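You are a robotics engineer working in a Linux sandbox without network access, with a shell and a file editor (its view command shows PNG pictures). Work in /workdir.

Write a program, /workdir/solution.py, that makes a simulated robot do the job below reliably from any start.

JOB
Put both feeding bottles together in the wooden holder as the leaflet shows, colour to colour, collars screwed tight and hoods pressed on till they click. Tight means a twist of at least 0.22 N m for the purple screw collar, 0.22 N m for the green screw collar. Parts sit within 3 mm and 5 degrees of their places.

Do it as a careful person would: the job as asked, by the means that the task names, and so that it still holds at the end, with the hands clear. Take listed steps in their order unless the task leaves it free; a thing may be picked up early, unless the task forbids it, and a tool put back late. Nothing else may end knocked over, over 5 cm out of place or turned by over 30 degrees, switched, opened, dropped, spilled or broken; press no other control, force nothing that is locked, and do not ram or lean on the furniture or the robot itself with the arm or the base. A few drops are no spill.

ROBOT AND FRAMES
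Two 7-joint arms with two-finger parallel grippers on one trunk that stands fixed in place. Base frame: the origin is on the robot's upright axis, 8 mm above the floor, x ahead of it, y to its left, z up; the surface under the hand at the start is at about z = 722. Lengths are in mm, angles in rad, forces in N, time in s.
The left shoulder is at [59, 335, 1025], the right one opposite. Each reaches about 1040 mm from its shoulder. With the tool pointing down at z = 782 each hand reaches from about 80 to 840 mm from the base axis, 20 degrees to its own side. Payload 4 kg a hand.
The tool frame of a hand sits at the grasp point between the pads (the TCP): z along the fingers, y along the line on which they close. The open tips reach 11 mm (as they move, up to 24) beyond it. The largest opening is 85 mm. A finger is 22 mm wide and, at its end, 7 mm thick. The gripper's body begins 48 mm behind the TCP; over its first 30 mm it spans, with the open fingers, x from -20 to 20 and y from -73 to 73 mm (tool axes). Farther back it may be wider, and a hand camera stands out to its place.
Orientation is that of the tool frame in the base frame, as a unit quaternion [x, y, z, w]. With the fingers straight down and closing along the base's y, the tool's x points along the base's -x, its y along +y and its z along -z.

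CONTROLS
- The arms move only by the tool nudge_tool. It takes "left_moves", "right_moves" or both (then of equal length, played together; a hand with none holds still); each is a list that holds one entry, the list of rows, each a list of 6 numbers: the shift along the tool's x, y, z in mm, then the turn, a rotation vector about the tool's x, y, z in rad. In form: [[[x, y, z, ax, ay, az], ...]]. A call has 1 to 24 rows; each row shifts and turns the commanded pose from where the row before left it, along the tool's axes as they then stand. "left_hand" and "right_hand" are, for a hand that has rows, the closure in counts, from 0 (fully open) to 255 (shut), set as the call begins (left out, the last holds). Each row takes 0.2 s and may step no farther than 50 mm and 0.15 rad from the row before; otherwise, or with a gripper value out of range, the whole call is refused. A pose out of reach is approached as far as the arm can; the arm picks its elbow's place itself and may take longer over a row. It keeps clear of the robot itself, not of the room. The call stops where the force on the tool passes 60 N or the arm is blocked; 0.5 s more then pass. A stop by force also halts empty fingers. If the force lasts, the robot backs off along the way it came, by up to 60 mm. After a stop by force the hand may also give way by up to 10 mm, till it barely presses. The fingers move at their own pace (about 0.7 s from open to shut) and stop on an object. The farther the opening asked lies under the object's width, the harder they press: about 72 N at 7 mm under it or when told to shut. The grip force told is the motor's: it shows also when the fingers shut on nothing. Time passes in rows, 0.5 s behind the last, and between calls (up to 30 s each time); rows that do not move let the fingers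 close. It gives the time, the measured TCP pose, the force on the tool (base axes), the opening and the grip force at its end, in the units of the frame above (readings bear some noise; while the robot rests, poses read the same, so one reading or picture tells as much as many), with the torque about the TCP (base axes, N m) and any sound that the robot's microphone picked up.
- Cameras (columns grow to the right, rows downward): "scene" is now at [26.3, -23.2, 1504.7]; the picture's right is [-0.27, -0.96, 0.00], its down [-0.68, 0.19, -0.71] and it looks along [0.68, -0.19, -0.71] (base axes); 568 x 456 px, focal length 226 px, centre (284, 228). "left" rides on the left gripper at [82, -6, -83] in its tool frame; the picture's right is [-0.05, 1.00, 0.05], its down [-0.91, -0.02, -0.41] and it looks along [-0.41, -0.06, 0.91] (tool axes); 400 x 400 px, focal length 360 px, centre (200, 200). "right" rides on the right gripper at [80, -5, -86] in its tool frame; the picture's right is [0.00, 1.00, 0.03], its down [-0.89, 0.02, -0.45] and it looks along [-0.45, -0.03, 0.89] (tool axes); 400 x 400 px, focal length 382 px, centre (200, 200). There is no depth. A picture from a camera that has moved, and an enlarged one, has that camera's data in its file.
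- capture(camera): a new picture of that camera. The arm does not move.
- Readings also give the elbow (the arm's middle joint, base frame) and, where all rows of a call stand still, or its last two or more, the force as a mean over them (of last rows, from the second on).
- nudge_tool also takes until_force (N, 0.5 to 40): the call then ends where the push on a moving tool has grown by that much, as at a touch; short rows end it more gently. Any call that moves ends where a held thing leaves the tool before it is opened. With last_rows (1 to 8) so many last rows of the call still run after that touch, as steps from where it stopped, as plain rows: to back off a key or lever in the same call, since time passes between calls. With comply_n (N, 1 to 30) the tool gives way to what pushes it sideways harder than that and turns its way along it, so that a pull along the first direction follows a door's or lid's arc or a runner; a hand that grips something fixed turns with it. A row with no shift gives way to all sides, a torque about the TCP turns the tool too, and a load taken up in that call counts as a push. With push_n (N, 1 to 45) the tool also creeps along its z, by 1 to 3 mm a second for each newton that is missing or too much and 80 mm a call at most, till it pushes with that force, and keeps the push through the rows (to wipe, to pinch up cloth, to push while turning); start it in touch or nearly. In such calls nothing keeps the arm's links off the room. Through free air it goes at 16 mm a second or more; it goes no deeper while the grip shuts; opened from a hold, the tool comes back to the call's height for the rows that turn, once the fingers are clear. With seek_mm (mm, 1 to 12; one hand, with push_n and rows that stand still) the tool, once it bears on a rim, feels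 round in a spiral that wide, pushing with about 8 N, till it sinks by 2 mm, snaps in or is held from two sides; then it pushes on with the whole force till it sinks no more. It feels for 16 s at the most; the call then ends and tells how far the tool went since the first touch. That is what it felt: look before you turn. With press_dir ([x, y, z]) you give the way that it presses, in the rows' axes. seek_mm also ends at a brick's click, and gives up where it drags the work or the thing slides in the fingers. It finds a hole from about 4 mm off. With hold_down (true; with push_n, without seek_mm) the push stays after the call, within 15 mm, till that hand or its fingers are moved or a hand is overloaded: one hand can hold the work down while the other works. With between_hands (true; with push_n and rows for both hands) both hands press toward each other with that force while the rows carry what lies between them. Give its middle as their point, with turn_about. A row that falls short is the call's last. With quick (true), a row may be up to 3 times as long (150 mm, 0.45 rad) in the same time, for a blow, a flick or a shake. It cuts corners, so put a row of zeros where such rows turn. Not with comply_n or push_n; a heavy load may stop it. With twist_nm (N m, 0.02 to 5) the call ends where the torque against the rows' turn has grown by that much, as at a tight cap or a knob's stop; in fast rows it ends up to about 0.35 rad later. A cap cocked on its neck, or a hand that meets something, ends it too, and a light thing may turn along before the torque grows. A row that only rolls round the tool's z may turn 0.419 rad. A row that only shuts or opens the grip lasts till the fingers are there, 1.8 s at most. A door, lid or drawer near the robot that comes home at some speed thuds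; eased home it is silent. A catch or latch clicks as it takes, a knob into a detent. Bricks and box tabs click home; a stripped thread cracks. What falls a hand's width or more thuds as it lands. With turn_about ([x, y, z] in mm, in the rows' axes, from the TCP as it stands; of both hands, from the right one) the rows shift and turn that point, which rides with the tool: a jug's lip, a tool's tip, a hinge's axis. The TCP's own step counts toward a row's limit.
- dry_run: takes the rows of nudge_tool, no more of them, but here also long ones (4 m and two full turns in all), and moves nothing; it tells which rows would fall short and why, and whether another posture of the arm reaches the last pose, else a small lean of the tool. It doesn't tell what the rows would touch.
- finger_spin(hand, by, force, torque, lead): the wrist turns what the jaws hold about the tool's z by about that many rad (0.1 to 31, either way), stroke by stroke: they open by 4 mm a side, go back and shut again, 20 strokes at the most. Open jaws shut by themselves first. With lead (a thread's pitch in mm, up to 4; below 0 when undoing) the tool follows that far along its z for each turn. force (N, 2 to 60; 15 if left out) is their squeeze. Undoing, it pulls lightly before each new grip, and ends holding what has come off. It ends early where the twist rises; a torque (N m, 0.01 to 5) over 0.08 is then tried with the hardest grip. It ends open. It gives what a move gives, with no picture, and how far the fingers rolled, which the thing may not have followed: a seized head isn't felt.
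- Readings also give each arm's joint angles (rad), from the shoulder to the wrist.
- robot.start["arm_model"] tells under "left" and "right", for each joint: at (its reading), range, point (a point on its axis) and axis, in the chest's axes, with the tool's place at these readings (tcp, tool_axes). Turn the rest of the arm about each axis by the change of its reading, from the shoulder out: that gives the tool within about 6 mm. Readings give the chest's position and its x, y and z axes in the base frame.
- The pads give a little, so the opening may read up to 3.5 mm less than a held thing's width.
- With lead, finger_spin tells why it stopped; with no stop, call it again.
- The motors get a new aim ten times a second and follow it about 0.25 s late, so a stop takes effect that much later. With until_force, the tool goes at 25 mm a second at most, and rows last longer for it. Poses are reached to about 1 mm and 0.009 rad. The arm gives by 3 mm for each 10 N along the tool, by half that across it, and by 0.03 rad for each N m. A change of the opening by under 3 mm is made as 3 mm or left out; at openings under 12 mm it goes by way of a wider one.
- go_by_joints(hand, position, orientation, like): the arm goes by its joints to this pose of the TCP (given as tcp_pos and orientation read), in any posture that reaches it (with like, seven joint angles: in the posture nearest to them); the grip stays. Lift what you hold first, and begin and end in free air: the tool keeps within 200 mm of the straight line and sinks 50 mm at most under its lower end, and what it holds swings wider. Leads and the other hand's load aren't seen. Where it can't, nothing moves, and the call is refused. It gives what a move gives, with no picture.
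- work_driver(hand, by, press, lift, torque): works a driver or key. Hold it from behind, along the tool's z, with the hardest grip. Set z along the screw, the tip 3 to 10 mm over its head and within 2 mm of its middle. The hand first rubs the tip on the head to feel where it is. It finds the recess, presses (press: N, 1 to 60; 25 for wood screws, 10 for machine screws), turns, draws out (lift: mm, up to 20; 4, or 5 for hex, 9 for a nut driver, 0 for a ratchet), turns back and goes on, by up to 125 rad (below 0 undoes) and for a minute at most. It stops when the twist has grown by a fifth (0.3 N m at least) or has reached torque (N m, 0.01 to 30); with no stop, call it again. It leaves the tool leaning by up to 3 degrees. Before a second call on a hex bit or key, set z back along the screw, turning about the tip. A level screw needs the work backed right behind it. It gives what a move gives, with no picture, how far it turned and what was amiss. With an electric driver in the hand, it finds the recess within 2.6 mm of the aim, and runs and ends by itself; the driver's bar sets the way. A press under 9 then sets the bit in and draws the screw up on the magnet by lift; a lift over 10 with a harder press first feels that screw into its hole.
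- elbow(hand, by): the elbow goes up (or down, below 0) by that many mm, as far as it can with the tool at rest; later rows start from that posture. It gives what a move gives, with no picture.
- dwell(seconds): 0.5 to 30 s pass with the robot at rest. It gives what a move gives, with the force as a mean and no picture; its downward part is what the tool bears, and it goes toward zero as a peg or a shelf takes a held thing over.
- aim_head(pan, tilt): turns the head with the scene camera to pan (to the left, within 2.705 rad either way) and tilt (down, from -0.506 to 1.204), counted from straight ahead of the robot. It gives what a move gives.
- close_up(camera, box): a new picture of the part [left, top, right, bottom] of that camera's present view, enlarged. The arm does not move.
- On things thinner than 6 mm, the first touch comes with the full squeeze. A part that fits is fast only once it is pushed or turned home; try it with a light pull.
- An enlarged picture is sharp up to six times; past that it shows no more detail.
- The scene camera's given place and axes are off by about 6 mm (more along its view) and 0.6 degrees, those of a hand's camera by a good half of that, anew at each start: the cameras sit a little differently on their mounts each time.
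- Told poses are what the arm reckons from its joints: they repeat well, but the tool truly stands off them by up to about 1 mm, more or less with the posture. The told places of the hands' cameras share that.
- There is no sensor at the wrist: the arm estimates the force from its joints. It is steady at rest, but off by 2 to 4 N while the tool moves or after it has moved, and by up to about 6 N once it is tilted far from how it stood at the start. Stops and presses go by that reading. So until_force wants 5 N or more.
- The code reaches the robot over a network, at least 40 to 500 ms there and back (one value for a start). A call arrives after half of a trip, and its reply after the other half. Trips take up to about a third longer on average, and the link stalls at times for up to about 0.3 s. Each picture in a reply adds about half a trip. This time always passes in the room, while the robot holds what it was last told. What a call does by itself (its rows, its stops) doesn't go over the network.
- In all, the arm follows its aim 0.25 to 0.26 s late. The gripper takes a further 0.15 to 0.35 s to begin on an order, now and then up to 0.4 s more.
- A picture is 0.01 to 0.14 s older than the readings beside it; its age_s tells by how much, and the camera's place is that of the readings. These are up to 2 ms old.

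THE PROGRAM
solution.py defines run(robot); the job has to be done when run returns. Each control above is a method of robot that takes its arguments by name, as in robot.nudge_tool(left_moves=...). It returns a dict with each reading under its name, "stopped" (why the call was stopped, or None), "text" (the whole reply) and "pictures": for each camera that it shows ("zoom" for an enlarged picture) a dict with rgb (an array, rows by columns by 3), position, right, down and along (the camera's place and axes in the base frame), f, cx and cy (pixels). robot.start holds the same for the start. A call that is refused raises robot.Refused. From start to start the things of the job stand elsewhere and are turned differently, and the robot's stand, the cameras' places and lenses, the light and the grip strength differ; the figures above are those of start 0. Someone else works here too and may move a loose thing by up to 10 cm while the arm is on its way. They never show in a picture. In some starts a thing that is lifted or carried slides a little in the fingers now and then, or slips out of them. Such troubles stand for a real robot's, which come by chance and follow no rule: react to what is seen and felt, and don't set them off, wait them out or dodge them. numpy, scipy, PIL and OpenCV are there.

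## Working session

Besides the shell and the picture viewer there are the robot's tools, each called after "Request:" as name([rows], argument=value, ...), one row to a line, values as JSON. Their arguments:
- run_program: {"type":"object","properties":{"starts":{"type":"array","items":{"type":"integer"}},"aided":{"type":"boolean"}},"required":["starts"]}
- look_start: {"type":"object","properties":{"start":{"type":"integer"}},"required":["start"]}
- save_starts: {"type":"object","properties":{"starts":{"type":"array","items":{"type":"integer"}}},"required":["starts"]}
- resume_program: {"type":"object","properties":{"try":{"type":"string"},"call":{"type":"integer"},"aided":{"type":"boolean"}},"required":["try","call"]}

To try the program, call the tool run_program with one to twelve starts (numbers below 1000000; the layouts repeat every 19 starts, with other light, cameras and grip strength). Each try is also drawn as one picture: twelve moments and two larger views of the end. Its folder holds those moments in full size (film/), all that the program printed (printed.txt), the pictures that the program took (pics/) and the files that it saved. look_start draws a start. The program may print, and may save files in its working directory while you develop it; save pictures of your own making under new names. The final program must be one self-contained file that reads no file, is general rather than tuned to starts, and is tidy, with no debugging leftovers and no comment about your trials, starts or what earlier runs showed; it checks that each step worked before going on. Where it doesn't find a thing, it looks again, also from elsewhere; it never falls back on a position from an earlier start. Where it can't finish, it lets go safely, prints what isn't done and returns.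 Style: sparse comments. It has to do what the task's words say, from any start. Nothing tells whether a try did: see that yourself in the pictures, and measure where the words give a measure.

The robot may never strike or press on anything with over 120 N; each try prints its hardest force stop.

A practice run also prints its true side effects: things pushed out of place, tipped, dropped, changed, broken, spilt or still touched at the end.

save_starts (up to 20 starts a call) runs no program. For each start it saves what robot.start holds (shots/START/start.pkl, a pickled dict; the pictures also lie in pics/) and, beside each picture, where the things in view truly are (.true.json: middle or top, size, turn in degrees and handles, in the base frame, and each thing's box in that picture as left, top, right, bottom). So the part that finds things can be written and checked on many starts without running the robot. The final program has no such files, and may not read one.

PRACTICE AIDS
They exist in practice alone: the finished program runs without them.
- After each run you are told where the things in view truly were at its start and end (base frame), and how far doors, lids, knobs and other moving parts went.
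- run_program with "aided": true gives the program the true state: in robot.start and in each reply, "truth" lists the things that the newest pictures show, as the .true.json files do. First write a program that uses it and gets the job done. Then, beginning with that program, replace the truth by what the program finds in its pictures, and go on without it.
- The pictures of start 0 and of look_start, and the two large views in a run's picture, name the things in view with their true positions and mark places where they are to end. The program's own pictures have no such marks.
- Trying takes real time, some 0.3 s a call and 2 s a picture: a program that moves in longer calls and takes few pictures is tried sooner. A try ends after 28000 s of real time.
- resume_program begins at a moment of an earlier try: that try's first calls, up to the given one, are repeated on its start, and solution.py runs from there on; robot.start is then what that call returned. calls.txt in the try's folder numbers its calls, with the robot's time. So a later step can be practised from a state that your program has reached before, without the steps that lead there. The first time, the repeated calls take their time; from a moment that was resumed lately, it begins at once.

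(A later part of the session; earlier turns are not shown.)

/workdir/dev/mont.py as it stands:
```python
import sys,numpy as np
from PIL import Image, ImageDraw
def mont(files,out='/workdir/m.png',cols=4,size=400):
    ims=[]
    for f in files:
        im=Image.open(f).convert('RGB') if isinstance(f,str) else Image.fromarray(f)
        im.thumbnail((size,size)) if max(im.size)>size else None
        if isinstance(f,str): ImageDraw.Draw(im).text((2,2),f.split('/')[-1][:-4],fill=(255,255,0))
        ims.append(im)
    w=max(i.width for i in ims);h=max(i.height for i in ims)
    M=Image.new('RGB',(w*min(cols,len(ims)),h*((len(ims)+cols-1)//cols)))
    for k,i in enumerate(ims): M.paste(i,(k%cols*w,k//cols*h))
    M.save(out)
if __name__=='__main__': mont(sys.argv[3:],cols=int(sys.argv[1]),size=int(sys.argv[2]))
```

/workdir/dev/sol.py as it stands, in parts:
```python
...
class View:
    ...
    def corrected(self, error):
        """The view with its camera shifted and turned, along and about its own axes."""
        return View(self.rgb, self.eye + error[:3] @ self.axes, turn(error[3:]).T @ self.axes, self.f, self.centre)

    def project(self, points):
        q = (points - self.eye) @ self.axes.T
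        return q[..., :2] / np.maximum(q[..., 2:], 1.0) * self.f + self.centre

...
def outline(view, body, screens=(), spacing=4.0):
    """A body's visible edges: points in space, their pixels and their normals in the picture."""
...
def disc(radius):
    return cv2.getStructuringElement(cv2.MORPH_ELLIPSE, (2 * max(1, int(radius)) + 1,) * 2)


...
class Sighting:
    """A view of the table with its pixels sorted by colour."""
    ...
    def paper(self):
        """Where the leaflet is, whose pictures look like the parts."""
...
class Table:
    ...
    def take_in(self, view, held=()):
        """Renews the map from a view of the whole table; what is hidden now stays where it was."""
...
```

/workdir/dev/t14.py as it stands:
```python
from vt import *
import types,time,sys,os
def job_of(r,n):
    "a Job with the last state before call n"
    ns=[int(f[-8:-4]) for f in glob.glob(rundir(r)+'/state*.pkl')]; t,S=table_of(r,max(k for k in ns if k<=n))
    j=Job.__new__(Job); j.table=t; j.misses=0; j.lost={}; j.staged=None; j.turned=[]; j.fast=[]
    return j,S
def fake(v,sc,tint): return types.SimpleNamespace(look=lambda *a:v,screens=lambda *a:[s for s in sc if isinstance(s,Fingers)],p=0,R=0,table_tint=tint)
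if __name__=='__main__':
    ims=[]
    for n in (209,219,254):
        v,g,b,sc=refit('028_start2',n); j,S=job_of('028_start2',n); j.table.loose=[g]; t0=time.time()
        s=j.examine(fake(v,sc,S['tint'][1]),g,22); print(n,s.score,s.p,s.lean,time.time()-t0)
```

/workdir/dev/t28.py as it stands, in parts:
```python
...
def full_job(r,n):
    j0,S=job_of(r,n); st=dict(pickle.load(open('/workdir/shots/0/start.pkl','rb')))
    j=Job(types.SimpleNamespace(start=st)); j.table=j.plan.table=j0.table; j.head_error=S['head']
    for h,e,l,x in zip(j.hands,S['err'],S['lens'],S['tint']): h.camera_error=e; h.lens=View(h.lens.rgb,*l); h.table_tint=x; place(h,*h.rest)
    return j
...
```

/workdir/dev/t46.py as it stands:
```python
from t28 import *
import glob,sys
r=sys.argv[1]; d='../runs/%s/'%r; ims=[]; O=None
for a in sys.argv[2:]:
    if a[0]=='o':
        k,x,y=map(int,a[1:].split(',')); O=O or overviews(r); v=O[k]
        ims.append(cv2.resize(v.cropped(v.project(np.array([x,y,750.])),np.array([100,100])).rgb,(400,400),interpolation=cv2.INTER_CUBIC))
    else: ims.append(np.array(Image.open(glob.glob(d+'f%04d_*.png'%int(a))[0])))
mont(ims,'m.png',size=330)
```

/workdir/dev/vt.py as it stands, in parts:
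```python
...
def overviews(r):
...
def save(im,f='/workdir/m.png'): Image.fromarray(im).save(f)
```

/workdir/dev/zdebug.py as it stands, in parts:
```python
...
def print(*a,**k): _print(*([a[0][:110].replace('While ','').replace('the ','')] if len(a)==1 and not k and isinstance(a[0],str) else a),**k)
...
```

```bash
cd /workdir; grep -n -A14 'TROUBLE in push_home' runs/066_start433/log.txt | head -30 | cut -c1-420; ls runs/066_start433/state*; cat dev/t55.py; sed -n 1,40p dev/t28.py
```

```text
164:278 TROUBLE in push_home the teat has left its seat
165-278 t=492 recover True
166-279    grip -> left asked 65.0 got 65.2 F 0
167-280    grip -> right asked 63.8 got 64.0 F 0
168-288    read_overview -> holder/[ 684.7 -212.3  732.6]^0.00:0.00 stand/[717.3 266.1 732.8]^0.00:0.88 teat/[489.2 252.  732.6]^0.00:0.76 hood/purple[ 720.3 -518.9  732.6]^0.00:0.73 collar/purple[ 520.9 -238.2  732.6]^0.00:0.73 hood/green[ 574.8 -409.1  732.6]^0.00:0.69 collar/green[ 494.4 -496.3  732.6]^0.00:0.73
169-288 t=501 review green
170-290    fit teat 0.16 (first 0.08 of 40) p [ 732.11 -215.28  894.65] moved [-5.6   4.85 19.7 ] lean 0.654 ERR 
171-290    seated -> False
172-292    fit tube 0.88 (first 0.46 of 4) p [ 738.75 -218.85  789.22] moved [ 1.03  1.27 -0.75] lean 0.004 ERR 
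173-292    seated -> True
174-292    read_overview -> holder/[ 684.7 -212.3  732.6]^0.00:0.00 stand/[717.3 266.1 732.8]^0.00:0.88 teat/[489.2 252.  732.6]^0.00:0.76 hood/purple[ 720.3 -518.9  732.6]^0.00:0.73 collar/purple[ 520.9 -238.2  732.6]^0.00:0.73 hood/green[ 574.8 -409.1  732.6]^0.00:0.69 collar/green[ 494.4 -496.3  732.6]^0.00:0.73
175-292 t=513 add teat green
176-292 t=513 pick right teat/[489.2 252.  732.6]^0.00 1.05 0.15
177-293    grip -> right asked 49.3 got 48.8 F 0
178-296    fit teat 0.75 (first 0.75 of 5) p [487.64 249.83 732.32] moved [-1.58 -2.15 -0.32] lean 0.001 ERR 
runs/066_start433/state0020.pkl
runs/066_start433/state0031.pkl
runs/066_start433/state0056.pkl
runs/066_start433/state0083.pkl
runs/066_start433/state0116.pkl
runs/066_start433/state0128.pkl
runs/066_start433/state0157.pkl
runs/066_start433/state0196.pkl
runs/066_start433/state0225.pkl
runs/066_start433/state0265.pkl
runs/066_start433/state0321.pkl
runs/066_start433/state0335.pkl
from t14 import *
import sol
for n in (488,509):
    v,g,b,sc=refit('061_start412',n); j,S=job_of('061_start412',n); j.table.loose=[g]
    w0=sol.wobbled
    def w(match,bodies):
        print([(round(b.score,2),round(b.lean,2),b.p.round(1)) for b in bodies], 'view angle',angle(v.eye-g.middle,UP)); return w0(match,bodies)
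    sol.wobbled=w
    s=j.examine(fake(v,sc,S['tint'][1]),g,22); print(n,s.score,s.p,s.lean,j.table.afloat(s,[s])); sol.wobbled=w0
from t14 import *
def full_job(r,n):
    j0,S=job_of(r,n); st=dict(pickle.load(open('/workdir/shots/0/start.pkl','rb')))
    j=Job(types.SimpleNamespace(start=st)); j.table=j.plan.table=j0.table; j.head_error=S['head']
    for h,e,l,x in zip(j.hands,S['err'],S['lens'],S['tint']): h.camera_error=e; h.lens=View(h.lens.rgb,*l); h.table_tint=x; place(h,*h.rest)
    return j
def place(h,p,R,w=None):
    r=h.rig.readings; r[h.name+'_tcp_pos']=p; r[h.name+'_orientation']=Rotation.from_matrix(R).as_quat(); r[h.name+'_joint angles']=h.joints(p,R)*h.signs
    if w is not None: r[h.name+'_grip_width']=w
if __name__=='__main__':
    j=full_job('036_start59',202); t=j.table; h=j.hands[1]
    v,g,b,sc=refit('036_start59',216); F=sc[0]; place(h,F.p,F.R,F.half*2); h.held=sc[1].seen_from(F.p,F.R)
    print(F.p,F.R,h.q,v.project(g.middle)); body=t.stacks['green'][-1]; R=F.R
    for far in(200,270,340):
      for y in(-.2,.1,.35):
        pl=body.middle-R@(h.lens.eye+far*np.array([0.25,y,1])@h.lens.axes); q=h.joints(pl,R)
        print(far,y,pl,q is not None and (j.plan.gap(h,pl,R,q),share_shown(h.camera(pl,R),body,h.screens(pl,R)+t.bodies(but=[body]))))
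```

View /workdir/runs/066_start433/film.png

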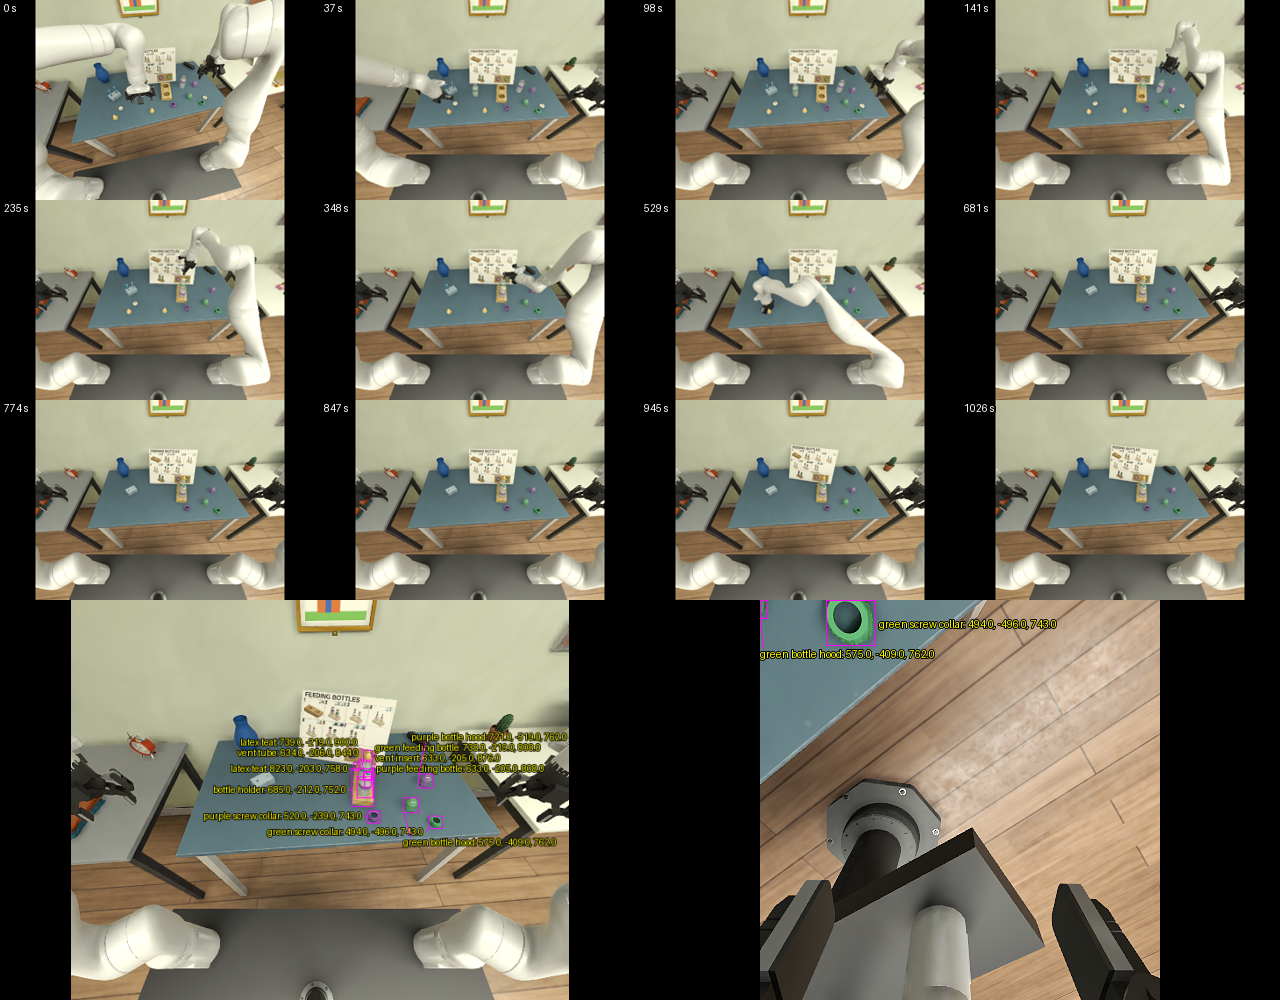

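```bash
cd /workdir; awk '$1>=335' runs/066_start433/log.txt | grep -v 'grip ->' | grep -v read_overview | head -70 | cut -c1-220; cat runs/066_start433/printed.txt | tail -5
```

```text
335    fit teat 0.82 (first 0.82 of 4) p [ 738.07 -219.2   875.04] moved [-0.92  0.74  0.1 ] lean 0.019 ERR 
335    seated -> True
335    push_home -> None
335 t=571 add teat purple
343 t=575 hunt (teat None)
356    fit teat 0.79 (first 0.17 of 130) p [ 827.87 -304.86  749.74] moved [-16.41 -68.45 -40.02] lean 1.282 ERR 
356    hunt -> teat/[ 827.9 -304.9  749.7]^1.28:0.79
356    stopover -> (2.91 right 1.90 0.05 6.28 teat/[503.5 -16.5 751.7]^1.88)
356 t=604 pick right teat/[ 827.9 -304.9  749.7]^1.28 0.05 1.90
360    fit teat 0.66 (first 0.20 of 105) p [ 828.27 -286.33  755.39] moved [ 0.4  18.53  5.65] lean 1.757 ERR 
360    stopover -> (3.46 right 2.10 0.04 6.28 teat/[503.5 -16.5 751.7]^1.88)
360 t=630 pick right teat/[ 828.3 -286.3  755.4]^1.76 0.04 2.10
363    fit teat 0.65 (first 0.42 of 105) p [ 827.89 -279.49  750.58] moved [-0.38  6.85 -4.81] lean 1.789 ERR 
363 TROUBLE in pick the teat is not where it was seen
363 t=647 recover True
373 t=659 review purple
375    fit teat 0.07 (first 0.03 of 40) p [ 633.18 -204.67  872.75] moved [ 1.9  -0.5  -2.19] lean 0.380 ERR 
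375    seated -> False
378    fit tube 0.89 (first 0.87 of 4) p [ 632.49 -203.41  789.76] moved [ 1.21  0.75 -0.22] lean 0.015 ERR 
378    seated -> True
378 t=675 add teat purple
386 t=681 hunt (teat None)
389    fit teat 0.81 (first 0.21 of 130) p [ 829.44 -212.15  748.03] moved [-3.09 -1.47 -3.46] lean 1.051 ERR 
389    hunt -> teat/[ 829.4 -212.1  748. ]^1.05:0.81
389    stopover -> (inf)
389 t=687 drag teat/[ 829.4 -212.1  748. ]^1.05
389 TROUBLE in dragging the teat is out of reach
389 t=687 recover False
399 t=712 review purple
401    fit teat 0.05 (first 0.03 of 40) p [ 635.15 -204.27  875.79] moved [ 2.66 -0.85  0.84] lean 0.342 ERR 
401    seated -> False
403    fit tube 0.89 (first 0.89 of 4) p [ 636.05 -205.69  790.34] moved [ 3.56 -2.28  0.37] lean 0.034 ERR 
403    seated -> True
403 t=725 add teat purple
403 t=725 hunt (teat None)
408    fit teat 0.79 (first 0.25 of 130) p [ 829.53 -211.75  748.02] moved [-2.67 -0.2  -3.47] lean 1.050 ERR 
408    hunt -> teat/[ 829.5 -211.7  748. ]^1.05:0.79
408    stopover -> (inf)
408 t=731 drag teat/[ 829.5 -211.7  748. ]^1.05
408 TROUBLE in dragging the teat is out of reach
408 t=731 recover False
418 t=754 review purple
420    fit teat 0.05 (first 0.02 of 40) p [ 637.95 -203.79  880.22] moved [1.91 1.9  5.28] lean 0.294 ERR 
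420    seated -> False
422    fit tube 0.93 (first 0.20 of 4) p [ 636.61 -214.    789.97] moved [ 0.56 -8.31 -0.  ] lean 0.093 ERR 
422    seated -> True
422 t=768 add teat purple
430 t=774 hunt (teat None)
433    fit teat 0.80 (first 0.23 of 130) p [ 829.25 -211.73  748.02] moved [-3.08 -1.53 -3.46] lean 1.051 ERR 
433    hunt -> teat/[ 829.3 -211.7  748. ]^1.05:0.80
433    stopover -> (inf)
433 t=780 drag teat/[ 829.3 -211.7  748. ]^1.05
433 TROUBLE in dragging the teat is out of reach
433 t=780 recover False
443 t=804 review purple
445    fit teat 0.05 (first 0.01 of 40) p [ 631.58 -204.95  869.67] moved [-5.03  9.05 -5.28] lean 0.309 ERR 
445    seated -> False
447    fit tube 0.84 (first 0.12 of 4) p [ 636.17 -214.52  790.16] moved [-0.44 -0.52  0.19] lean 0.095 ERR 
447    seated -> True
447 t=818 add teat purple
447 t=818 hunt (teat None)
452    fit teat 0.81 (first 0.23 of 130) p [ 829.45 -211.92  748.04] moved [-3.19 -1.59 -3.44] lean 1.052 ERR 
452    hunt -> teat/[ 829.5 -211.9  748. ]^1.05:0.81
452    stopover -> (inf)
452 t=824 drag teat/[ 829.5 -211.9  748. ]^1.05
452 TROUBLE in dragging the teat is out of reach
452 t=824 recover False
462 t=847 review purple
464    fit teat 0.04 (first 0.01 of 40) p [ 631.53 -205.01  869.51] moved [-4.64  9.51 -5.44] lean 0.341 ERR 
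464    seated -> False
placing teat of purple bottle: teat is out of reach
placing teat of purple bottle: teat is out of reach
placing teat of purple bottle: teat is out of reach
Not done: placing teat of purple bottle, fastening teat of purple bottle, placing green co
real 1215 cpu 326
```

```bash
cd /workdir; awk '$1>=462 && $1<=520' runs/066_start433/log.txt | grep -v 'grip ->' | grep -v read_overview | grep -v seated | head -40 | cut -c1-200; ls runs/066_start433/film; python3 -c "
from PIL import Image
import glob
f=sorted(glob.glob('runs/066_start433/film/*'))
ims=[Image.open(x) for x in f if 'scene' in x or True][:12]
print([i.size for i in ims])
W=Image.new('RGB',(1200,400))
for k,i in enumerate((6,9,10)): W.paste(ims[i].crop((200,90,400,290)).resize((400,400)),(400*k,0))
W.save('dev/m.png')"
```

```text
462 t=847 review purple
464    fit teat 0.04 (first 0.01 of 40) p [ 631.53 -205.01  869.51] moved [-4.64  9.51 -5.44] lean 0.341 ERR 
467    fit tube 0.72 (first 0.10 of 4) p [ 631.36 -206.24  789.35] moved [-4.81  8.28 -0.62] lean 0.009 ERR 
467 t=861 add teat purple
467    stopover -> (inf)
467 t=861 drag teat/[ 849.2 -325.3  751.7]^1.88
467    dragging -> (right [ 868.3 -351.5  768.1] R [-30.  52.   0.])
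471    fit teat 0.52 (first 0.16 of 105) p [ 887.16 -283.41  750.47] moved [38.01 41.87 -1.25] lean 1.856 ERR 
471    dragging -> (right [ 856.1 -288.6  769.9] R [-43.3 -25.    0. ])
474    > nudge_tool right stopped in row 4 (right hand): the force on the tool changed by as muc   [856.0, -286.8, 842.6] [-1.3, -0.4, 6.9]
485 t=898 hunt (teat None)
488    fit teat 0.83 (first 0.81 of 130) p [ 822.58 -203.46  731.8 ] moved [-0.09  0.72 -0.81] lean 0.010 ERR 
488    hunt -> teat/[ 822.6 -203.5  731.8]^0.01:0.83
488    stopover -> (inf)
488 t=904 drag teat/[ 822.6 -203.5  731.8]^0.01
488 TROUBLE in dragging the teat is out of reach
488 t=904 recover False
498 t=929 add teat purple
498    stopover -> (inf)
498 t=929 drag teat/[ 822.6 -203.5  731.8]^0.01
498 TROUBLE in dragging the teat is out of reach
498 t=929 recover False
507 t=945 add teat purple
507 t=945 hunt (teat None)
510    fit teat 0.82 (first 0.82 of 130) p [ 822.92 -203.19  731.78] moved [ 0.23  1.04 -0.84] lean 0.009 ERR 
510    hunt -> teat/[ 822.9 -203.2  731.8]^0.01:0.82
510    stopover -> (inf)
510 t=952 drag teat/[ 822.9 -203.2  731.8]^0.01
510 TROUBLE in dragging the teat is out of reach
510 t=952 recover False
520 t=978 add teat purple
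520    stopover -> (inf)
520 t=978 drag teat/[ 822.9 -203.2  731.8]^0.01
520 TROUBLE in dragging the teat is out of reach
520 t=978 recover False
00_0s.png
01_37s.png
02_98s.png
03_141s.png
04_235s.png
05_348s.png
06_529s.png
07_681s.png
08_774s.png
09_847s.png
10_945s.png
11_1026s.png
[(640, 400), (640, 400), (640, 400), (640, 400), (640, 400), (640, 400), (640, 400), (640, 400), (640, 400), (640, 400), (640, 400), (640, 400)]
```

View /workdir/dev/m.png

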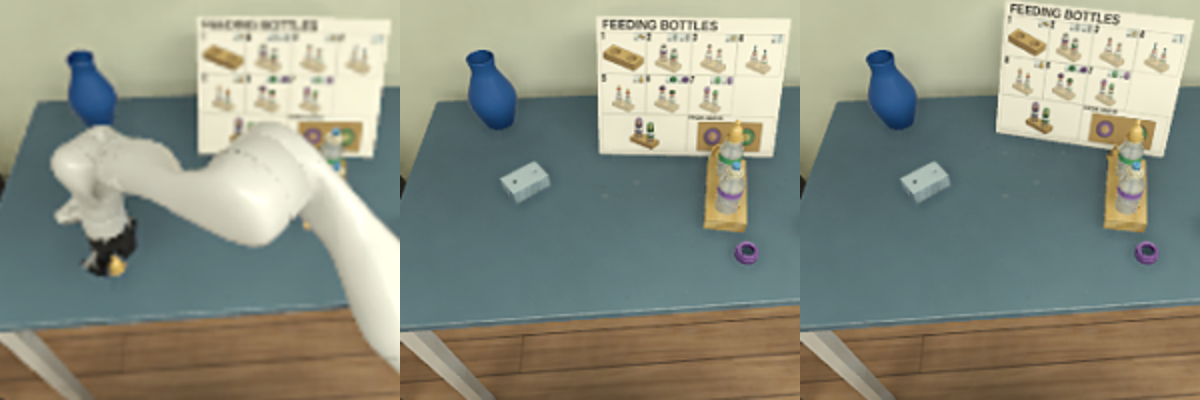

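```bash
cd /workdir; cat src/d_find.py; cat dev/t14.py | head -30
```

```text
# ---------------------------------------------------------------- finding parts

# Log red/green, log blue/green and log brightness, each less that of the leaflet's paper.
TINTS = [("white", 0.02, -0.05, -0.05), ("wood", 0.17, -0.34, -0.36), ("wood", 0.15, -0.46, -0.4),
         ("purple", 0.32, 0.59, -0.6), ("purple", 0.12, 0.33, -0.53), ("blue", -0.56, 0.32, -0.53),
         ("green", -0.74, -0.37, -0.74), ("green", -0.42, -0.2, -0.62)]
SHADES = [("grey", -0.07, 0.06, -0.3), ("dark", -0.04, 0.06, -1.3)]
PAINTS = {"holder": "wood", "teat": "wood", "insert": "white", "tube": "blue"}
# The leans at which a part comes to rest when it has fallen over.
FALLEN = {"bottle": [1.571], "insert": [1.13, 2.2, np.pi], "tube": [1.534], "teat": [1.876],
          "collar": [1.571, np.pi], "hood": [1.571, 2.08, np.pi]}
HEADINGS = np.arange(24) * np.pi / 12
ASKEW = freedom((5, 5, 5), (0.1, 0.1, 0.1))


def disc(radius):
    return cv2.getStructuringElement(cv2.MORPH_ELLIPSE, (2 * max(1, int(radius)) + 1,) * 2)


def grown(mask, radius):
    return cv2.dilate(mask.astype(np.uint8), disc(radius)) > 0


def opened(mask, radius):
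    return cv2.morphologyEx(mask.astype(np.uint8), cv2.MORPH_OPEN, disc(radius)) > 0


def blobs(mask, least):
    """The pixels (x, y) of each connected patch of at least that area, the largest first."""
    count, labels, stats, _ = cv2.connectedComponentsWithStats(mask.astype(np.uint8))
    large = [k for k in range(1, count) if stats[k, cv2.CC_STAT_AREA] >= least]
    return sorted((np.argwhere(labels == k)[:, ::-1] for k in large), key=len, reverse=True)


def tints(rgb):
    r, g, b = np.log(cv2.GaussianBlur(rgb, (0, 0), 0.8).astype(np.float32) + 8).transpose(2, 0, 1)
    return np.stack([r - g, b - g, (r + g + b) / 3], axis=-1)


def paints(tint, top, hue_only=False):
    """A mask for each paint. `tint` is a picture less the table top's tint, `top` that tint less the paper's."""
    palette = [("table", *top), ("table", *(top - [0, 0, 0.4]))] + TINTS + SHADES * (not hue_only)
    weights = np.float32([1, 1, 0 if hue_only else 0.1])
    nearest = np.argmin([(tint + np.float32(top - t[1:])) ** 2 @ weights for t in palette], axis=0)
    names = np.array([t[0] for t in palette])
    return {name: (names == name)[nearest] for name in set(names)}


def paint_share(view, painted, body, screens):
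    """How much of a body's visible paint shows in the right colour."""
    quads = body.world(body.shape.patches(painted=True))
    facing = np.cross(quads[:, 3] - quads[:, 1], quads[:, 2] - quads[:, 0]).repeat(2, axis=0) / 4
    points = ([[3, 1, 1, 3], [1, 3, 3, 1]] @ quads).reshape(-1, 3) / 8 + 0.3 * unit(facing)
    areas = np.sum(facing * unit(view.eye - points), axis=1) - 0.1 * np.linalg.norm(facing, axis=1)
    seen = (areas > 0) & view.shows(view.project(points))
    for screen in (body, *screens):
        seen &= ~screen.hides(points, view.eye)
    x, y = (view.project(points[seen]) + 0.5).astype(int).T
    return (areas[seen] @ painted[PAINTS.get(body.kind, body.colour)][y, x] + 25) / (areas[seen].sum() + 25)


class Sighting:
    """A view of the table with its pixels sorted by colour."""

    def __init__(self, view, table):
        self.view, self.table = view, table
        tint, bare = tints(view.rgb), table.bare_points()
        self.bare = bare[view.shows(view.project(bare))]
        self.tint = tint - np.median(self.sample(tint, self.bare), axis=0)
        self.painted = paints(self.tint, table.tint)
        self.grain = view.mm_per_pixel(self.bare.mean(axis=0))

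    def sample(self, image, points):
        x, y = np.moveaxis(np.clip(self.view.project(points) + 0.5, 0, self.view.size - 1).astype(int), -1, 0)
        return image[y, x]

    def top_tint(self):
        """The table top's tint less that of the leaflet, which is the largest pale thing on it."""
        tint = self.sample(self.tint, self.bare)
        pale = tint[(tint[:, 0] > 0.06) & (abs(tint[:, 1] + 0.2) < 0.23) & (tint[:, 2] > 0.1)]
        return -np.median(pale, axis=0) if len(pale) > 80 else self.table.tint

    def covered(self, bodies):
        mask = np.zeros(self.tint.shape[:2], bool)
        for body in bodies:
            mask |= self.view.mask(body)
        return mask

    def paint_area(self, body):
        return self.painted[PAINTS.get(body.kind, body.colour)][self.view.mask(body, True)].sum() * self.grain ** 2

    def rim(self):
        """The outline of the table top."""
        top = blobs(opened(self.painted["table"], 8 / self.grain), 1)[0]
        return self.view.on_plane(cv2.convexHull(top.astype(np.int32))[:, 0], self.table.z)[:, :2].astype(np.float32)

    def paper(self):
        """Where the leaflet is, whose pictures look like the parts."""
        table, mask = self.table, np.zeros(self.tint.shape[:2], np.uint8)
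        for blob in blobs(opened(self.painted["white"], 2 / self.grain), 4000 / self.grain ** 2):
            inside = [p for p in blob[::len(blob) // 1500 + 1] if table.inset(self.view.on_plane(p, table.z)) > 40]
            if len(inside) > 2:
                cv2.fillConvexPoly(mask, cv2.convexHull(np.int32(inside)), 1)
        return mask > 0

    def misleads(self, pixel):
        """Whether, by the map, a pixel shows the leaflet or the floor, which have the colours of parts."""
        table = self.table
        line = np.linspace(self.view.eye, self.view.on_plane(pixel, table.z), 60)
        on_floor = table.inset(line[-1]) < 0 and table.clearance(dots(line)) > 25
        return on_floor or (cdist(line, table.leaflet) < CELL).any()

    def matched(self, evidence, body, pixel, reach):
        """How well a body's colour agrees with the evidence within `reach` mm of a pixel, and the body there."""
        view, z = self.view, body.middle[2]
        body = body.posed(body.p + view.on_plane(pixel, z) - body.middle)
        fine = view.mm_per_pixel(body.middle)
        half = int((1.3 * body.span + 6) / fine)
        blank = np.zeros((2 * half + 1, 2 * half + 1, 3), np.uint8)
        patch = View(blank, view.eye, view.axes, view.f, view.centre - pixel + half)
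        inner = patch.mask(body, painted=True)
        # A tube stands only in something, which hides its foot.
        sunk = body.kind == "tube" and body.lean < 0.1
        if sunk:
            low, high = patch.project(np.array([body.at(30), body.top]))
            inner &= (np.dstack(np.indices(inner.shape)[::-1]) - low) @ (high - low) > 0
        around = grown(inner, 5 / fine) & ~grown(inner, 1)
        pattern = inner / (inner.sum() + 1) - 0.5 * around / (around.sum() + 1)
        reach = int(reach / fine)
        window = cv2.getRectSubPix(evidence, (2 * (half + reach) + 1,) * 2, tuple(map(float, pixel)))
        _, merit, _, where = cv2.minMaxLoc(cv2.matchTemplate(window, pattern.astype(np.float32), cv2.TM_CCORR))
        body = body.posed(body.p + view.on_plane(pixel + where - reach, z) - body.middle)
        if sunk:
            beside = np.array([body.at(30) + 14 * level(a) for a in HEADINGS])
            merit += 0.15 - 0.7 * self.sample(self.painted["table"], beside).mean()
        return merit, body

    def find(self, wanted, known):
        """Bodies of the wanted sorts, the clearest first. The known ones explain what they cover."""
        table, paper, wanted, found = self.table, self.paper(), list(wanted), []
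        covered = grown(self.covered(known) | opened(self.painted["blue"], 20 / self.grain), 2 / self.grain)
        for bar, paint in itertools.product((1.5, 1.25, 1.0, 0.85), ("wood", *COLOURS, "blue", "white")):
            painted = self.painted[paint]
            for blob in blobs(opened(painted & ~covered, 1), 90 / self.grain ** 2):
                sorts = {s for s in wanted if PAINTS.get(s[0], s[1]) == paint}
                if not sorts or table.inset(self.view.on_plane(blob.mean(axis=0), table.z + 30)) < -30:
                    continue
                evidence = np.where(covered, 0, np.where(painted, 1, -0.6)).astype(np.float32)
                evidence[[0, -1]] = evidence[:, [0, -1]] = 0
                reach = 25 + min(np.ptp(blob, axis=0).max() * self.grain / 2, 60)
                trials = [self.matched(evidence, b, blob.mean(axis=0), reach)
                          for s in sorts for b in table.poses(*s, fallen=bar < 1.5)]
                trials = [(merit, b) for merit, b in trials if merit > bar - 0.6 and table.inset(b.middle) > 0
                          and not self.sample(paper, b.top if b.kind == "holder" else b.p)]
                trials.sort(key=lambda t: 0.3 * (t[1].lean > 0.3) - t[0])
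                trials = [(merit, fit(self.view, b, sliding(b, 6, 0.5), known + found, search=6, reach=4))
                          for merit, b in trials[:5]]
                merits = [merit + b.score - 0.12 * (b.lean > 0.3) for merit, b in trials]
                if trials and max(merits) > bar:
                    body = trials[np.argmax(merits)][1]
                    wanted.remove(body.sort)
                    found.append(body)
                    covered |= grown(self.view.mask(body), 2 / self.grain)
        return found

    def hints(self, kind, colour):
        """Rough poses of a part that may lie anyhow, also on other things: a list for each patch of its colour."""
        table, paint = self.table, PAINTS.get(kind, colour)
        part = Body(kind, UP * table.z, table.scale, colour=colour)
        others = table.bodies(but=[table.holder])
        alike = [b for b in others if PAINTS.get(b.kind, b.colour) == paint or (b.kind == "bottle" and not colour)]
        wood = self.painted["wood"] & grown(self.view.mask(table.holder), 4 / self.grain)
        # The holder is a little redder than a teat.
        wood &= wood.any() and self.tint[..., 0] > np.median(self.tint[wood, 0]) - 0.045
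        known = wood | self.paper() | grown(self.covered(alike), 2 / self.grain)
        strange = opened(self.painted[paint] & ~known, 1)
        evidence = np.where(strange, 1, np.where(self.covered(others), 0, -0.6)).astype(np.float32)
        evidence[[0, -1]] = evidence[:, [0, -1]] = 0
        poses = [body for lean in HEADINGS[:13] for floor in (0, 36, 125, 165)
                 for body in leaning(part, lean, table.z + floor * table.scale)]
        pixels = [b.mean(axis=0) for b in blobs(strange, 90 / self.grain ** 2) if len(b) < 6000 / self.grain ** 2]
        for pixel in [pixel for pixel in pixels if not self.misleads(pixel)][:4]:
            trials = sorted((self.matched(evidence, b, pixel, 30) for b in poses), key=lambda t: -t[0])
            if trials[0][0] > 0.3 and table.inset(trials[0][1].middle) > 0:
                yield [body for _, body in trials[:40]]

    def follow_holder(self):
        """The holder, sought round its last place; the bottles in it may hide much of it."""
        table, old = self.table, self.table.holder
        evidence = np.float32(self.painted["wood"]) - self.painted["table"] - 2 * np.float32(self.paper())
        trials = [self.matched(evidence, b, self.view.project(old.middle), 130) for b in table.poses(*old.sort, False)]
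        options = []
        for merit, body in sorted(trials, key=lambda t: -t[0])[:5]:
            screens = [b.seen_from(old.p, old.R).carried(body.p, body.R) for b in table.stacked()]
            body = fit(self.view, body, sliding(body, 6, 0.5), screens, search=10, reach=4)
            options.append((merit + body.score, body))
        return max(options, key=lambda option: option[0])[1]

    def find_stand(self, tubes, screens):
        """The block that these tubes stand in."""
        table, pitch = self.table, SHAPES["stand"].pitch * self.table.scale
        guesses = [Body("stand", at_height(tube.p, table.z) + level(a) * pitch, table.scale, turn(UP * a))
                   for tube in tubes for a in HEADINGS]
        return clearest(fit(self.view, g, sliding(g, 1, 0.5), screens, reach=5) for g in guesses)


def leaning(body, lean, floor):
    """A body at one lean to all sides, resting on a level."""
    body = body.posed(body.p, turn([0, lean, 0])).resting(floor)
    return [body.turned(turn(UP * a), body.p) for a in np.linspace(0, 2 * np.pi, int(body.span * np.sin(lean)) + 2)[1:]]


def wobbled(match, bodies):
    """The best fit that is reached by tipping some fitted bodies to and fro."""
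    for by, keep in ((0.3, 4), (0.15, 3), (0.07, 2)):
        bodies = sorted(bodies, key=lambda body: body.score)[-keep:]
        tipped = [b.turned(turn(b.R @ level(a) * by), b.middle) for b in bodies for a in HEADINGS[::6]]
        bodies += [match(body, ASKEW, search, 3) for body in tipped + bodies for search in (0, 8)]
    return clearest(bodies)


def sliding(body, across, up):
    """The freedom of a body that rests on something level."""
    spins = isinstance(body.shape, Block) or 0.3 < body.lean < 2.8
    return freedom((across, across, up), (0.004, 0.004, 0.1 * spins))
from vt import *
import types,time,sys,os
def job_of(r,n):
    "a Job with the last state before call n"
    ns=[int(f[-8:-4]) for f in glob.glob(rundir(r)+'/state*.pkl')]; t,S=table_of(r,max(k for k in ns if k<=n))
    j=Job.__new__(Job); j.table=t; j.misses=0; j.lost={}; j.staged=None; j.turned=[]; j.fast=[]
    return j,S
def fake(v,sc,tint): return types.SimpleNamespace(look=lambda *a:v,screens=lambda *a:[s for s in sc if isinstance(s,Fingers)],p=0,R=0,table_tint=tint)
if __name__=='__main__':
    ims=[]
    for n in (209,219,254):
        v,g,b,sc=refit('028_start2',n); j,S=job_of('028_start2',n); j.table.loose=[g]; t0=time.time()
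        s=j.examine(fake(v,sc,S['tint'][1]),g,22); print(n,s.score,s.p,s.lean,time.time()-t0)
```

```bash
cd /workdir/dev; cat vt.py; grep -l 'survey' t*.py; cat t53.py | head -40; ls ../runs/066_start433/pics | sed -n '330,345p'; grep -n 'read_overview' ../runs/066_start433/log.txt | sed -n '12,24p' | cut -c1-190
```

```text
from sol import *
import json,pickle,glob
from PIL import Image
from mont import mont
np.set_printoptions(precision=2,suppress=True,linewidth=170)
def mk(c,rgb=None):
    A=np.array([c['right'],c['down'],c['along']]); u,_,vt=np.linalg.svd(A)
    return View(c['rgb'] if rgb is None else rgb,np.array(c['position'],float),u@vt,c['f'],[c['cx']-.5,c['cy']-.5])
def load(f):
    f=glob.glob('/workdir/runs/'+f.split('/')[0]+'*/pics/'+f.split('/')[1]+'*.png')[0]
    return mk(json.load(open(f[:-3]+'json')),np.array(Image.open(f).convert('RGB')))
def draw(v,bodies,screens=(),k=1,txt=None,col=(255,0,0)):
    im=cv2.resize(v.rgb,None,fx=k,fy=k,interpolation=cv2.INTER_CUBIC)
    for b in bodies:
        for u in outline(v,b,screens)[1]:
            x,y=np.round((u+.5)*k-.5).astype(int); im[y,x]=col
    if txt: cv2.putText(im,txt,(2,12),0,.4,(255,255,0))
    return im
def resid(v,b,screens=(),reach=1.2):
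    "per profile feature: signed radial residual etc"
    P,px,n=outline(v,b,screens); f=v.mm_per_pixel(b.middle); o,c=nearest_edges(v,px,n,reach/f); return b.local(P),px+n*o[:,None],n,c
def section(v,b,k=10,pad=3):
    "resample the picture on the plane through the axis"
    side=unit(np.cross(b.axis,v.eye-b.p)); R=b.shape.radius+pad; H=b.shape.height+pad
    r,z=np.meshgrid(np.arange(-R,R,1/k),np.arange(H,-pad,-1/k))
    uv=v.project(b.p+b.scale*(r[...,None]*side+z[...,None]*b.axis)).astype(np.float32)
    im=cv2.remap(v.rgb,uv,None,cv2.INTER_CUBIC)
    for sg in(1,-1):
        pts=np.c_[(sg*b.shape.outer[:,0]+R)*k,(H-b.shape.outer[:,1])*k]
        if sg>0: cv2.polylines(im,[np.round(pts).astype(np.int32)],False,(255,0,0))
    for zz in range(0,int(H),5): im[int((H-zz)*k),:6 if zz%10 else 14]=(255,255,0)
    return im
def data(n,r='019'): return pickle.load(open(glob.glob('/workdir/runs/%s_start%d/data.pkl'%(r,n))[0],'rb'))
def calib(views,g):
    obs=[]
    for v in views:
        b=fit(v,g,freedom((8,8,8),(.01,.01,0)),search=12); ray=b.p-v.eye
        b=max([fit(v,b.posed(b.p+k*(b.middle-v.eye),np.eye(3)),freedom((8,8,8),(.005,.005,0)),reach=.6) for k in(-.03,-.015,0,.015,.03)],key=lambda b:b.score)
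        obs.append((v.eye,v.axes,b.middle))
    def res(x):
        r=[x[:3]/2.5,x[3:6]/.005,[(x[9]-1)/.05]]
        for eye,A,m in obs:
            d=A@(eye+A.T@x[:3]+A.T@turn(x[3:6])@A@(m-eye)*x[9]-x[6:9]); ray=unit(A@(m-eye)); dd=d@ray
            r+=[(d-dd*ray)/.25,[dd/.7]]
        return np.concatenate(r)
    x=least_squares(res,np.r_[np.zeros(6),g.middle,1],x_scale=[1,1,1,.003,.003,.003,1,1,1,.003],loss='soft_l1').x
    b=Body(g.kind,x[6:9]-UP*g.shape.height/2*g.scale*x[9],g.scale*x[9])
    return x,b
def fixv(v,x): return View(v.rgb,v.eye+v.axes.T@x[:3],turn(x[3:6]).T@v.axes,v.f,v.centre)
def kind_of(o): return [k for k in('holder','stand','hood','insert','tube','teat','collar','bottle','leaflet','vase','case') if k in o['name']][0]
def body_of(o,s):
    k=kind_of(o); return Body(k,[*o['centre'][:2],o['foot_top_z'][0]],s,turn(UP*np.radians(o['yaw'])) if k in('holder','stand') else None,([c for c in COLOURS if c in o['name']]+[None])[0])
def groups(kind): return [(n,Body(*b),[View(*v) for v in V]) for n,b,V in pickle.load(open('/workdir/dev/groups.pkl','rb')) if b[0]==kind]
def mosaic(D,F=800):
    sc=mk(D['scene']['pictures']['scene']); k=F/sc.f; M=cv2.resize(sc.rgb,None,fx=k,fy=k); c=(sc.centre+.5)*k-.5
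    for t in D['tiles']:
        v=mk(t['pictures']['zoom']); a=F/v.f
        H=np.array([[a,0,c[0]-a*v.centre[0]],[0,a,c[1]-a*v.centre[1]]])
        cv2.warpAffine(v.rgb,H,M.shape[1::-1],M,cv2.INTER_LINEAR,cv2.BORDER_TRANSPARENT)
    return View(M,sc.eye,sc.axes,F,c)
def rundir(r): return glob.glob('/workdir/runs/%s*'%r)[0] if '_' not in r else '/workdir/runs/'+r
def refit(r,n):
    "view, first guess, best body, screens of a logged fit"
    d=rundir(r); (eye,axes,f,c),L=pickle.load(open(d+'/f%04d.pkl'%n,'rb'))
    ov=np.array(Image.open(glob.glob(d+'/f%04d_*.png'%n)[0]))[...,:3].astype(int); best=None
    for j in glob.glob(d+'/pics/*.json'):
        if 'true' in j: continue
        J=json.load(open(j))
        if abs(J['f']-f)<.2 and abs(J['cx']-.5-c[0])<.2 and abs(J['cy']-.5-c[1])<.2:
            im=np.array(Image.open(j[:-4]+'png').convert('RGB')); e=abs(im-ov).mean()
            if best is None or e<best[0]: best=e,im
    B=[Body(*x) if isinstance(x[0],str) else Fingers(*x) for x in L]
    return View(best[1],eye,axes,f,c),B[0],B[1],B[2:]
def overviews(r):
    "the mosaics of a run"
    out=[]
    for j in sorted(glob.glob(rundir(r)+'/pics/*.json'),key=lambda s:int(s.split('/')[-1].split('_')[0])):
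        if 'true' in j or '/000_' in j: continue
        J=json.load(open(j))
        if J['position'][2]<1400: continue
        J['rgb']=np.array(Image.open(j[:-4]+'png').convert('RGB'))
        if 'scene' in j: out.append({'scene':{'pictures':{'scene':J}},'tiles':[]})
        else: out[-1]['tiles'].append({'pictures':{'zoom':J}})
    out=[mosaic(D) for D in out if D['tiles']]
    return [v.cropped(v.project(np.array([720,-60,730.])),np.array([720,330])) for v in out]
def table_of(r,n):
    S=pickle.load(open(rundir(r)+'/state%04d.pkl'%n,'rb')); t=Table(); B=lambda x:x and Body(*x)
    t.tint=S.get('top',t.tint); t.z=S['z']; t.scale=S['scale']; t.rim=S['rim']; t.holder=B(S['holder']); t.stand=B(S['stand'])
    t.loose=[B(b) for b in S['loose']]; t.stacks={c:[B(b) for b in s] for c,s in S['stacks'].items()}
    f=np.unpackbits(S['clutter'])[:CELLS[...,0].size].reshape(CELLS.shape[:3])>0; t.clutter=ndimage.distance_transform_edt(~f)*CELL-CELL/2
    return t,S
def save(im,f='/workdir/m.png'): Image.fromarray(im).save(f)
t23.py
t24.py
t9.py
from t28 import *
import re
from multiprocessing import Pool
def cases():
    for f in sorted(glob.glob('../runs/03[5-8]*/log.txt')+glob.glob('../runs/04[1-9]*/log.txt')):
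        r=f.split('/')[2]
        for l in open(f):
            m=re.match(r'(\d+)\s+fit tube (\S+).*ERR \(array\(\[(.*?)\]\), (\d+)',l)
            if m:
                L=pickle.load(open('../runs/%s/f%04d.pkl'%(r,int(m[1])),'rb'))[1]
                if len(L)==3: yield r,int(m[1]),float(m[2]),np.array([float(x) for x in m[3].split(',')])
def f(c):
    r,n,s,e=c
    try: v,g,b,sc=refit(r,n)
    except Exception: return None
    true=b.middle-e; t0=time.time(); k=fit_held(v,g,sc[0]); R=sc[0].R; x=np.cross(R[:,1],k.axis)
    tilt=np.arctan2(k.axis@R[:,0],-k.axis@R[:,2])
    return r[1:3]+r[9:].rjust(4,'_'),n,tilt,s,k.score,e@x,(k.middle-true)@x,length(k.p-b.p),time.time()-t0
out=[o for o in Pool(2).map(f,list(cases())) if o]
A=np.array([o[2:] for o in out]); print(len(A),'old rms',np.median(abs(A[:,3])),'new',np.median(abs(A[:,4])),'time',A[:,6].mean())
for o in out:
    if o[7]>1 or abs(o[6])>1.6: print('%s %d tilt %.2f s %.2f>%.2f e %.1f>%.1f dfoot %.1f'%o[:8])
508_zoom.png
511_zoom.json
511_zoom.png
515_zoom.json
515_zoom.png
524_scene.json
524_scene.png
525_zoom.json
525_zoom.png
526_zoom.json
526_zoom.png
527_zoom.json
527_zoom.png
528_zoom.json
528_zoom.png
529_zoom.json
242:403    read_overview -> holder/[ 684.7 -212.3  732.6]^0.00:0.00 stand/[717.3 266.1 732.8]^0.00:0.88 hood/purple[ 720.1 -519.   732.6]^0.00:0.75 collar/purple[ 520.8 -238.1  732.6]^0.00:0
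253:418    read_overview -> holder/[ 684.7 -212.3  732.6]^0.00:0.00 stand/[717.3 266.1 732.8]^0.00:0.88 teat/[ 829.5 -211.7  748. ]^1.05:0.79 hood/purple[ 720.2 -519.   732.6]^0.00:0.76 coll
259:422    read_overview -> holder/[ 684.7 -212.3  732.6]^0.00:0.00 stand/[717.3 266.1 732.8]^0.00:0.88 hood/purple[ 720.2 -519.   732.6]^0.00:0.76 collar/purple[ 520.9 -238.2  732.6]^0.00:0
261:430    read_overview -> holder/[ 684.7 -212.3  732.6]^0.00:0.00 stand/[717.3 266.1 732.8]^0.00:0.88 hood/purple[ 720.2 -519.   732.6]^0.00:0.75 collar/purple[ 521.  -238.1  732.6]^0.00:0
271:443    read_overview -> holder/[ 684.7 -212.3  732.6]^0.00:0.00 stand/[717.3 266.1 732.8]^0.00:0.88 teat/[ 829.3 -211.7  748. ]^1.05:0.80 hood/purple[ 720.2 -519.1  732.6]^0.00:0.75 coll
277:447    read_overview -> holder/[ 684.7 -212.3  732.6]^0.00:0.00 stand/[717.3 266.1 732.8]^0.00:0.88 hood/purple[ 720.2 -519.1  732.6]^0.00:0.75 collar/purple[ 520.9 -238.1  732.6]^0.00:0
288:462    read_overview -> holder/[ 684.7 -212.3  732.6]^0.00:0.00 stand/[717.3 266.1 732.8]^0.00:0.88 teat/[ 829.5 -211.9  748. ]^1.05:0.81 hood/purple[ 720.2 -519.   732.6]^0.00:0.75 coll
294:467    read_overview -> holder/[ 684.7 -212.3  732.6]^0.00:0.00 stand/[717.3 266.1 732.8]^0.00:0.88 hood/purple[ 720.2 -519.   732.6]^0.00:0.75 collar/purple[ 520.8 -238.1  732.6]^0.00:0
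304:485    read_overview -> holder/[ 684.7 -212.3  732.6]^0.00:0.00 stand/[717.3 266.1 732.8]^0.00:0.88 hood/purple[ 720.3 -519.   732.6]^0.00:0.75 collar/purple[ 520.9 -238.1  732.6]^0.00:0
314:498    read_overview -> holder/[ 684.7 -212.3  732.6]^0.00:0.00 stand/[717.3 266.1 732.8]^0.00:0.88 hood/purple[ 720.3 -519.   732.6]^0.00:0.74 collar/purple[ 520.9 -238.1  732.6]^0.00:0
322:507    read_overview -> holder/[ 684.7 -212.3  732.6]^0.00:0.00 stand/[717.3 266.1 732.8]^0.00:0.88 hood/purple[ 720.3 -519.1  732.6]^0.00:0.74 collar/purple[ 520.9 -238.2  732.6]^0.00:0
333:520    read_overview -> holder/[ 684.7 -212.3  732.6]^0.00:0.00 stand/[717.3 266.1 732.8]^0.00:0.88 hood/purple[ 720.3 -519.1  732.6]^0.00:0.75 collar/purple[ 520.9 -238.2  732.6]^0.00:0
341:529    read_overview -> holder/[ 684.7 -212.3  732.6]^0.00:0.00 stand/[717.3 266.1 732.8]^0.00:0.88 hood/purple[ 720.2 -519.1  732.6]^0.00:0.74 collar/purple[ 520.9 -238.1  732.6]^0.00:0
```

```bash
cd /workdir/dev; sed -n 294p ../runs/066_start433/log.txt | cut -c300-; cat > t58.py <<'E'
from t28 import *
O=overviews('066_start433'); print(len(O))
ims=[]
for k,v in enumerate(O):
    if k<2: continue
    j=full_job('066_start433',335); t=j.table; v=v.corrected(j.head_error); t.take_in(v)
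    print(k,[(b.p,b.lean,b.score) for b in t.loose if b.kind=='teat'],len(t.leaflet))
    s=Sighting(v,t); im=v.rgb.copy(); m=s.paper(); im[m&~(cv2.erode(m.astype(np.uint8),disc(1))>0)]=(255,0,0)
    for b in t.loose:
        if b.kind=='teat':
            for u in outline(v,b,[])[1]: im[int(u[1]),int(u[0])]=(0,0,255)
    c=v.project(np.array([850,-200,780.])).astype(int); ims.append(im[c[1]-150:c[1]+110,c[0]-190:c[0]+190])
save(np.vstack([np.hstack(ims[i:i+3]) for i in (0,5)]),'m.png')
E
python3 t58.py
```

```text
751.7]^1.88:0.36
16
2 [(array([489.22, 251.98, 732.63]), 0.0001949557555601374, 0.763471906663107)] 8556
3 [] 8903
4 [] 8613
5 [] 8578
6 [] 8778
7 [] 8905
8 [] 8271
9 [] 8682
10 [] 8872
11 [] 5901
12 [] 6175
13 [] 6102
14 [] 6192
15 [] 6242
```

View /workdir/dev/m.png

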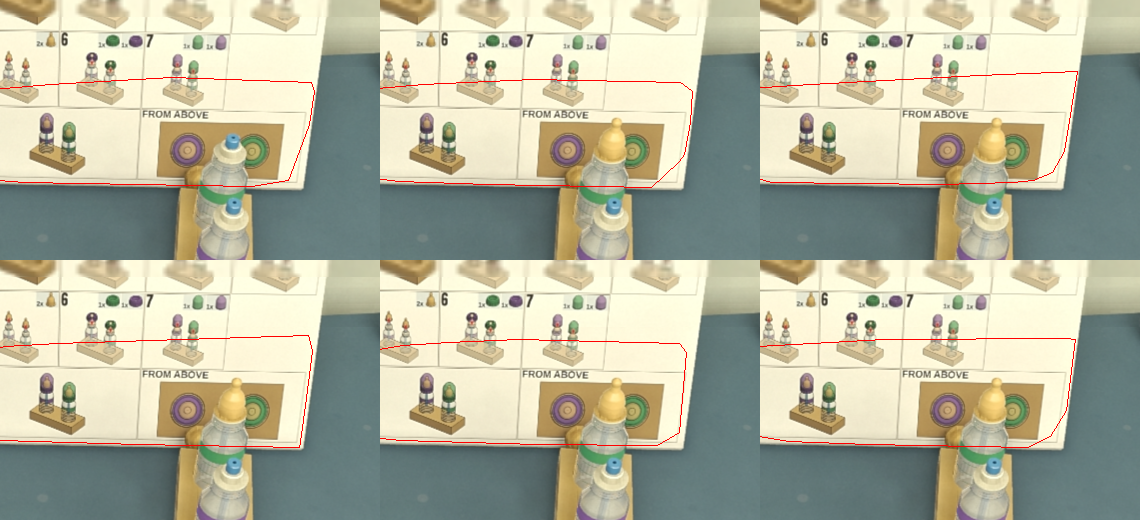

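```bash
cd /workdir/dev; python3 t46.py 066_start433 356 360 363 389 471 488
```

```text
(no output)
```

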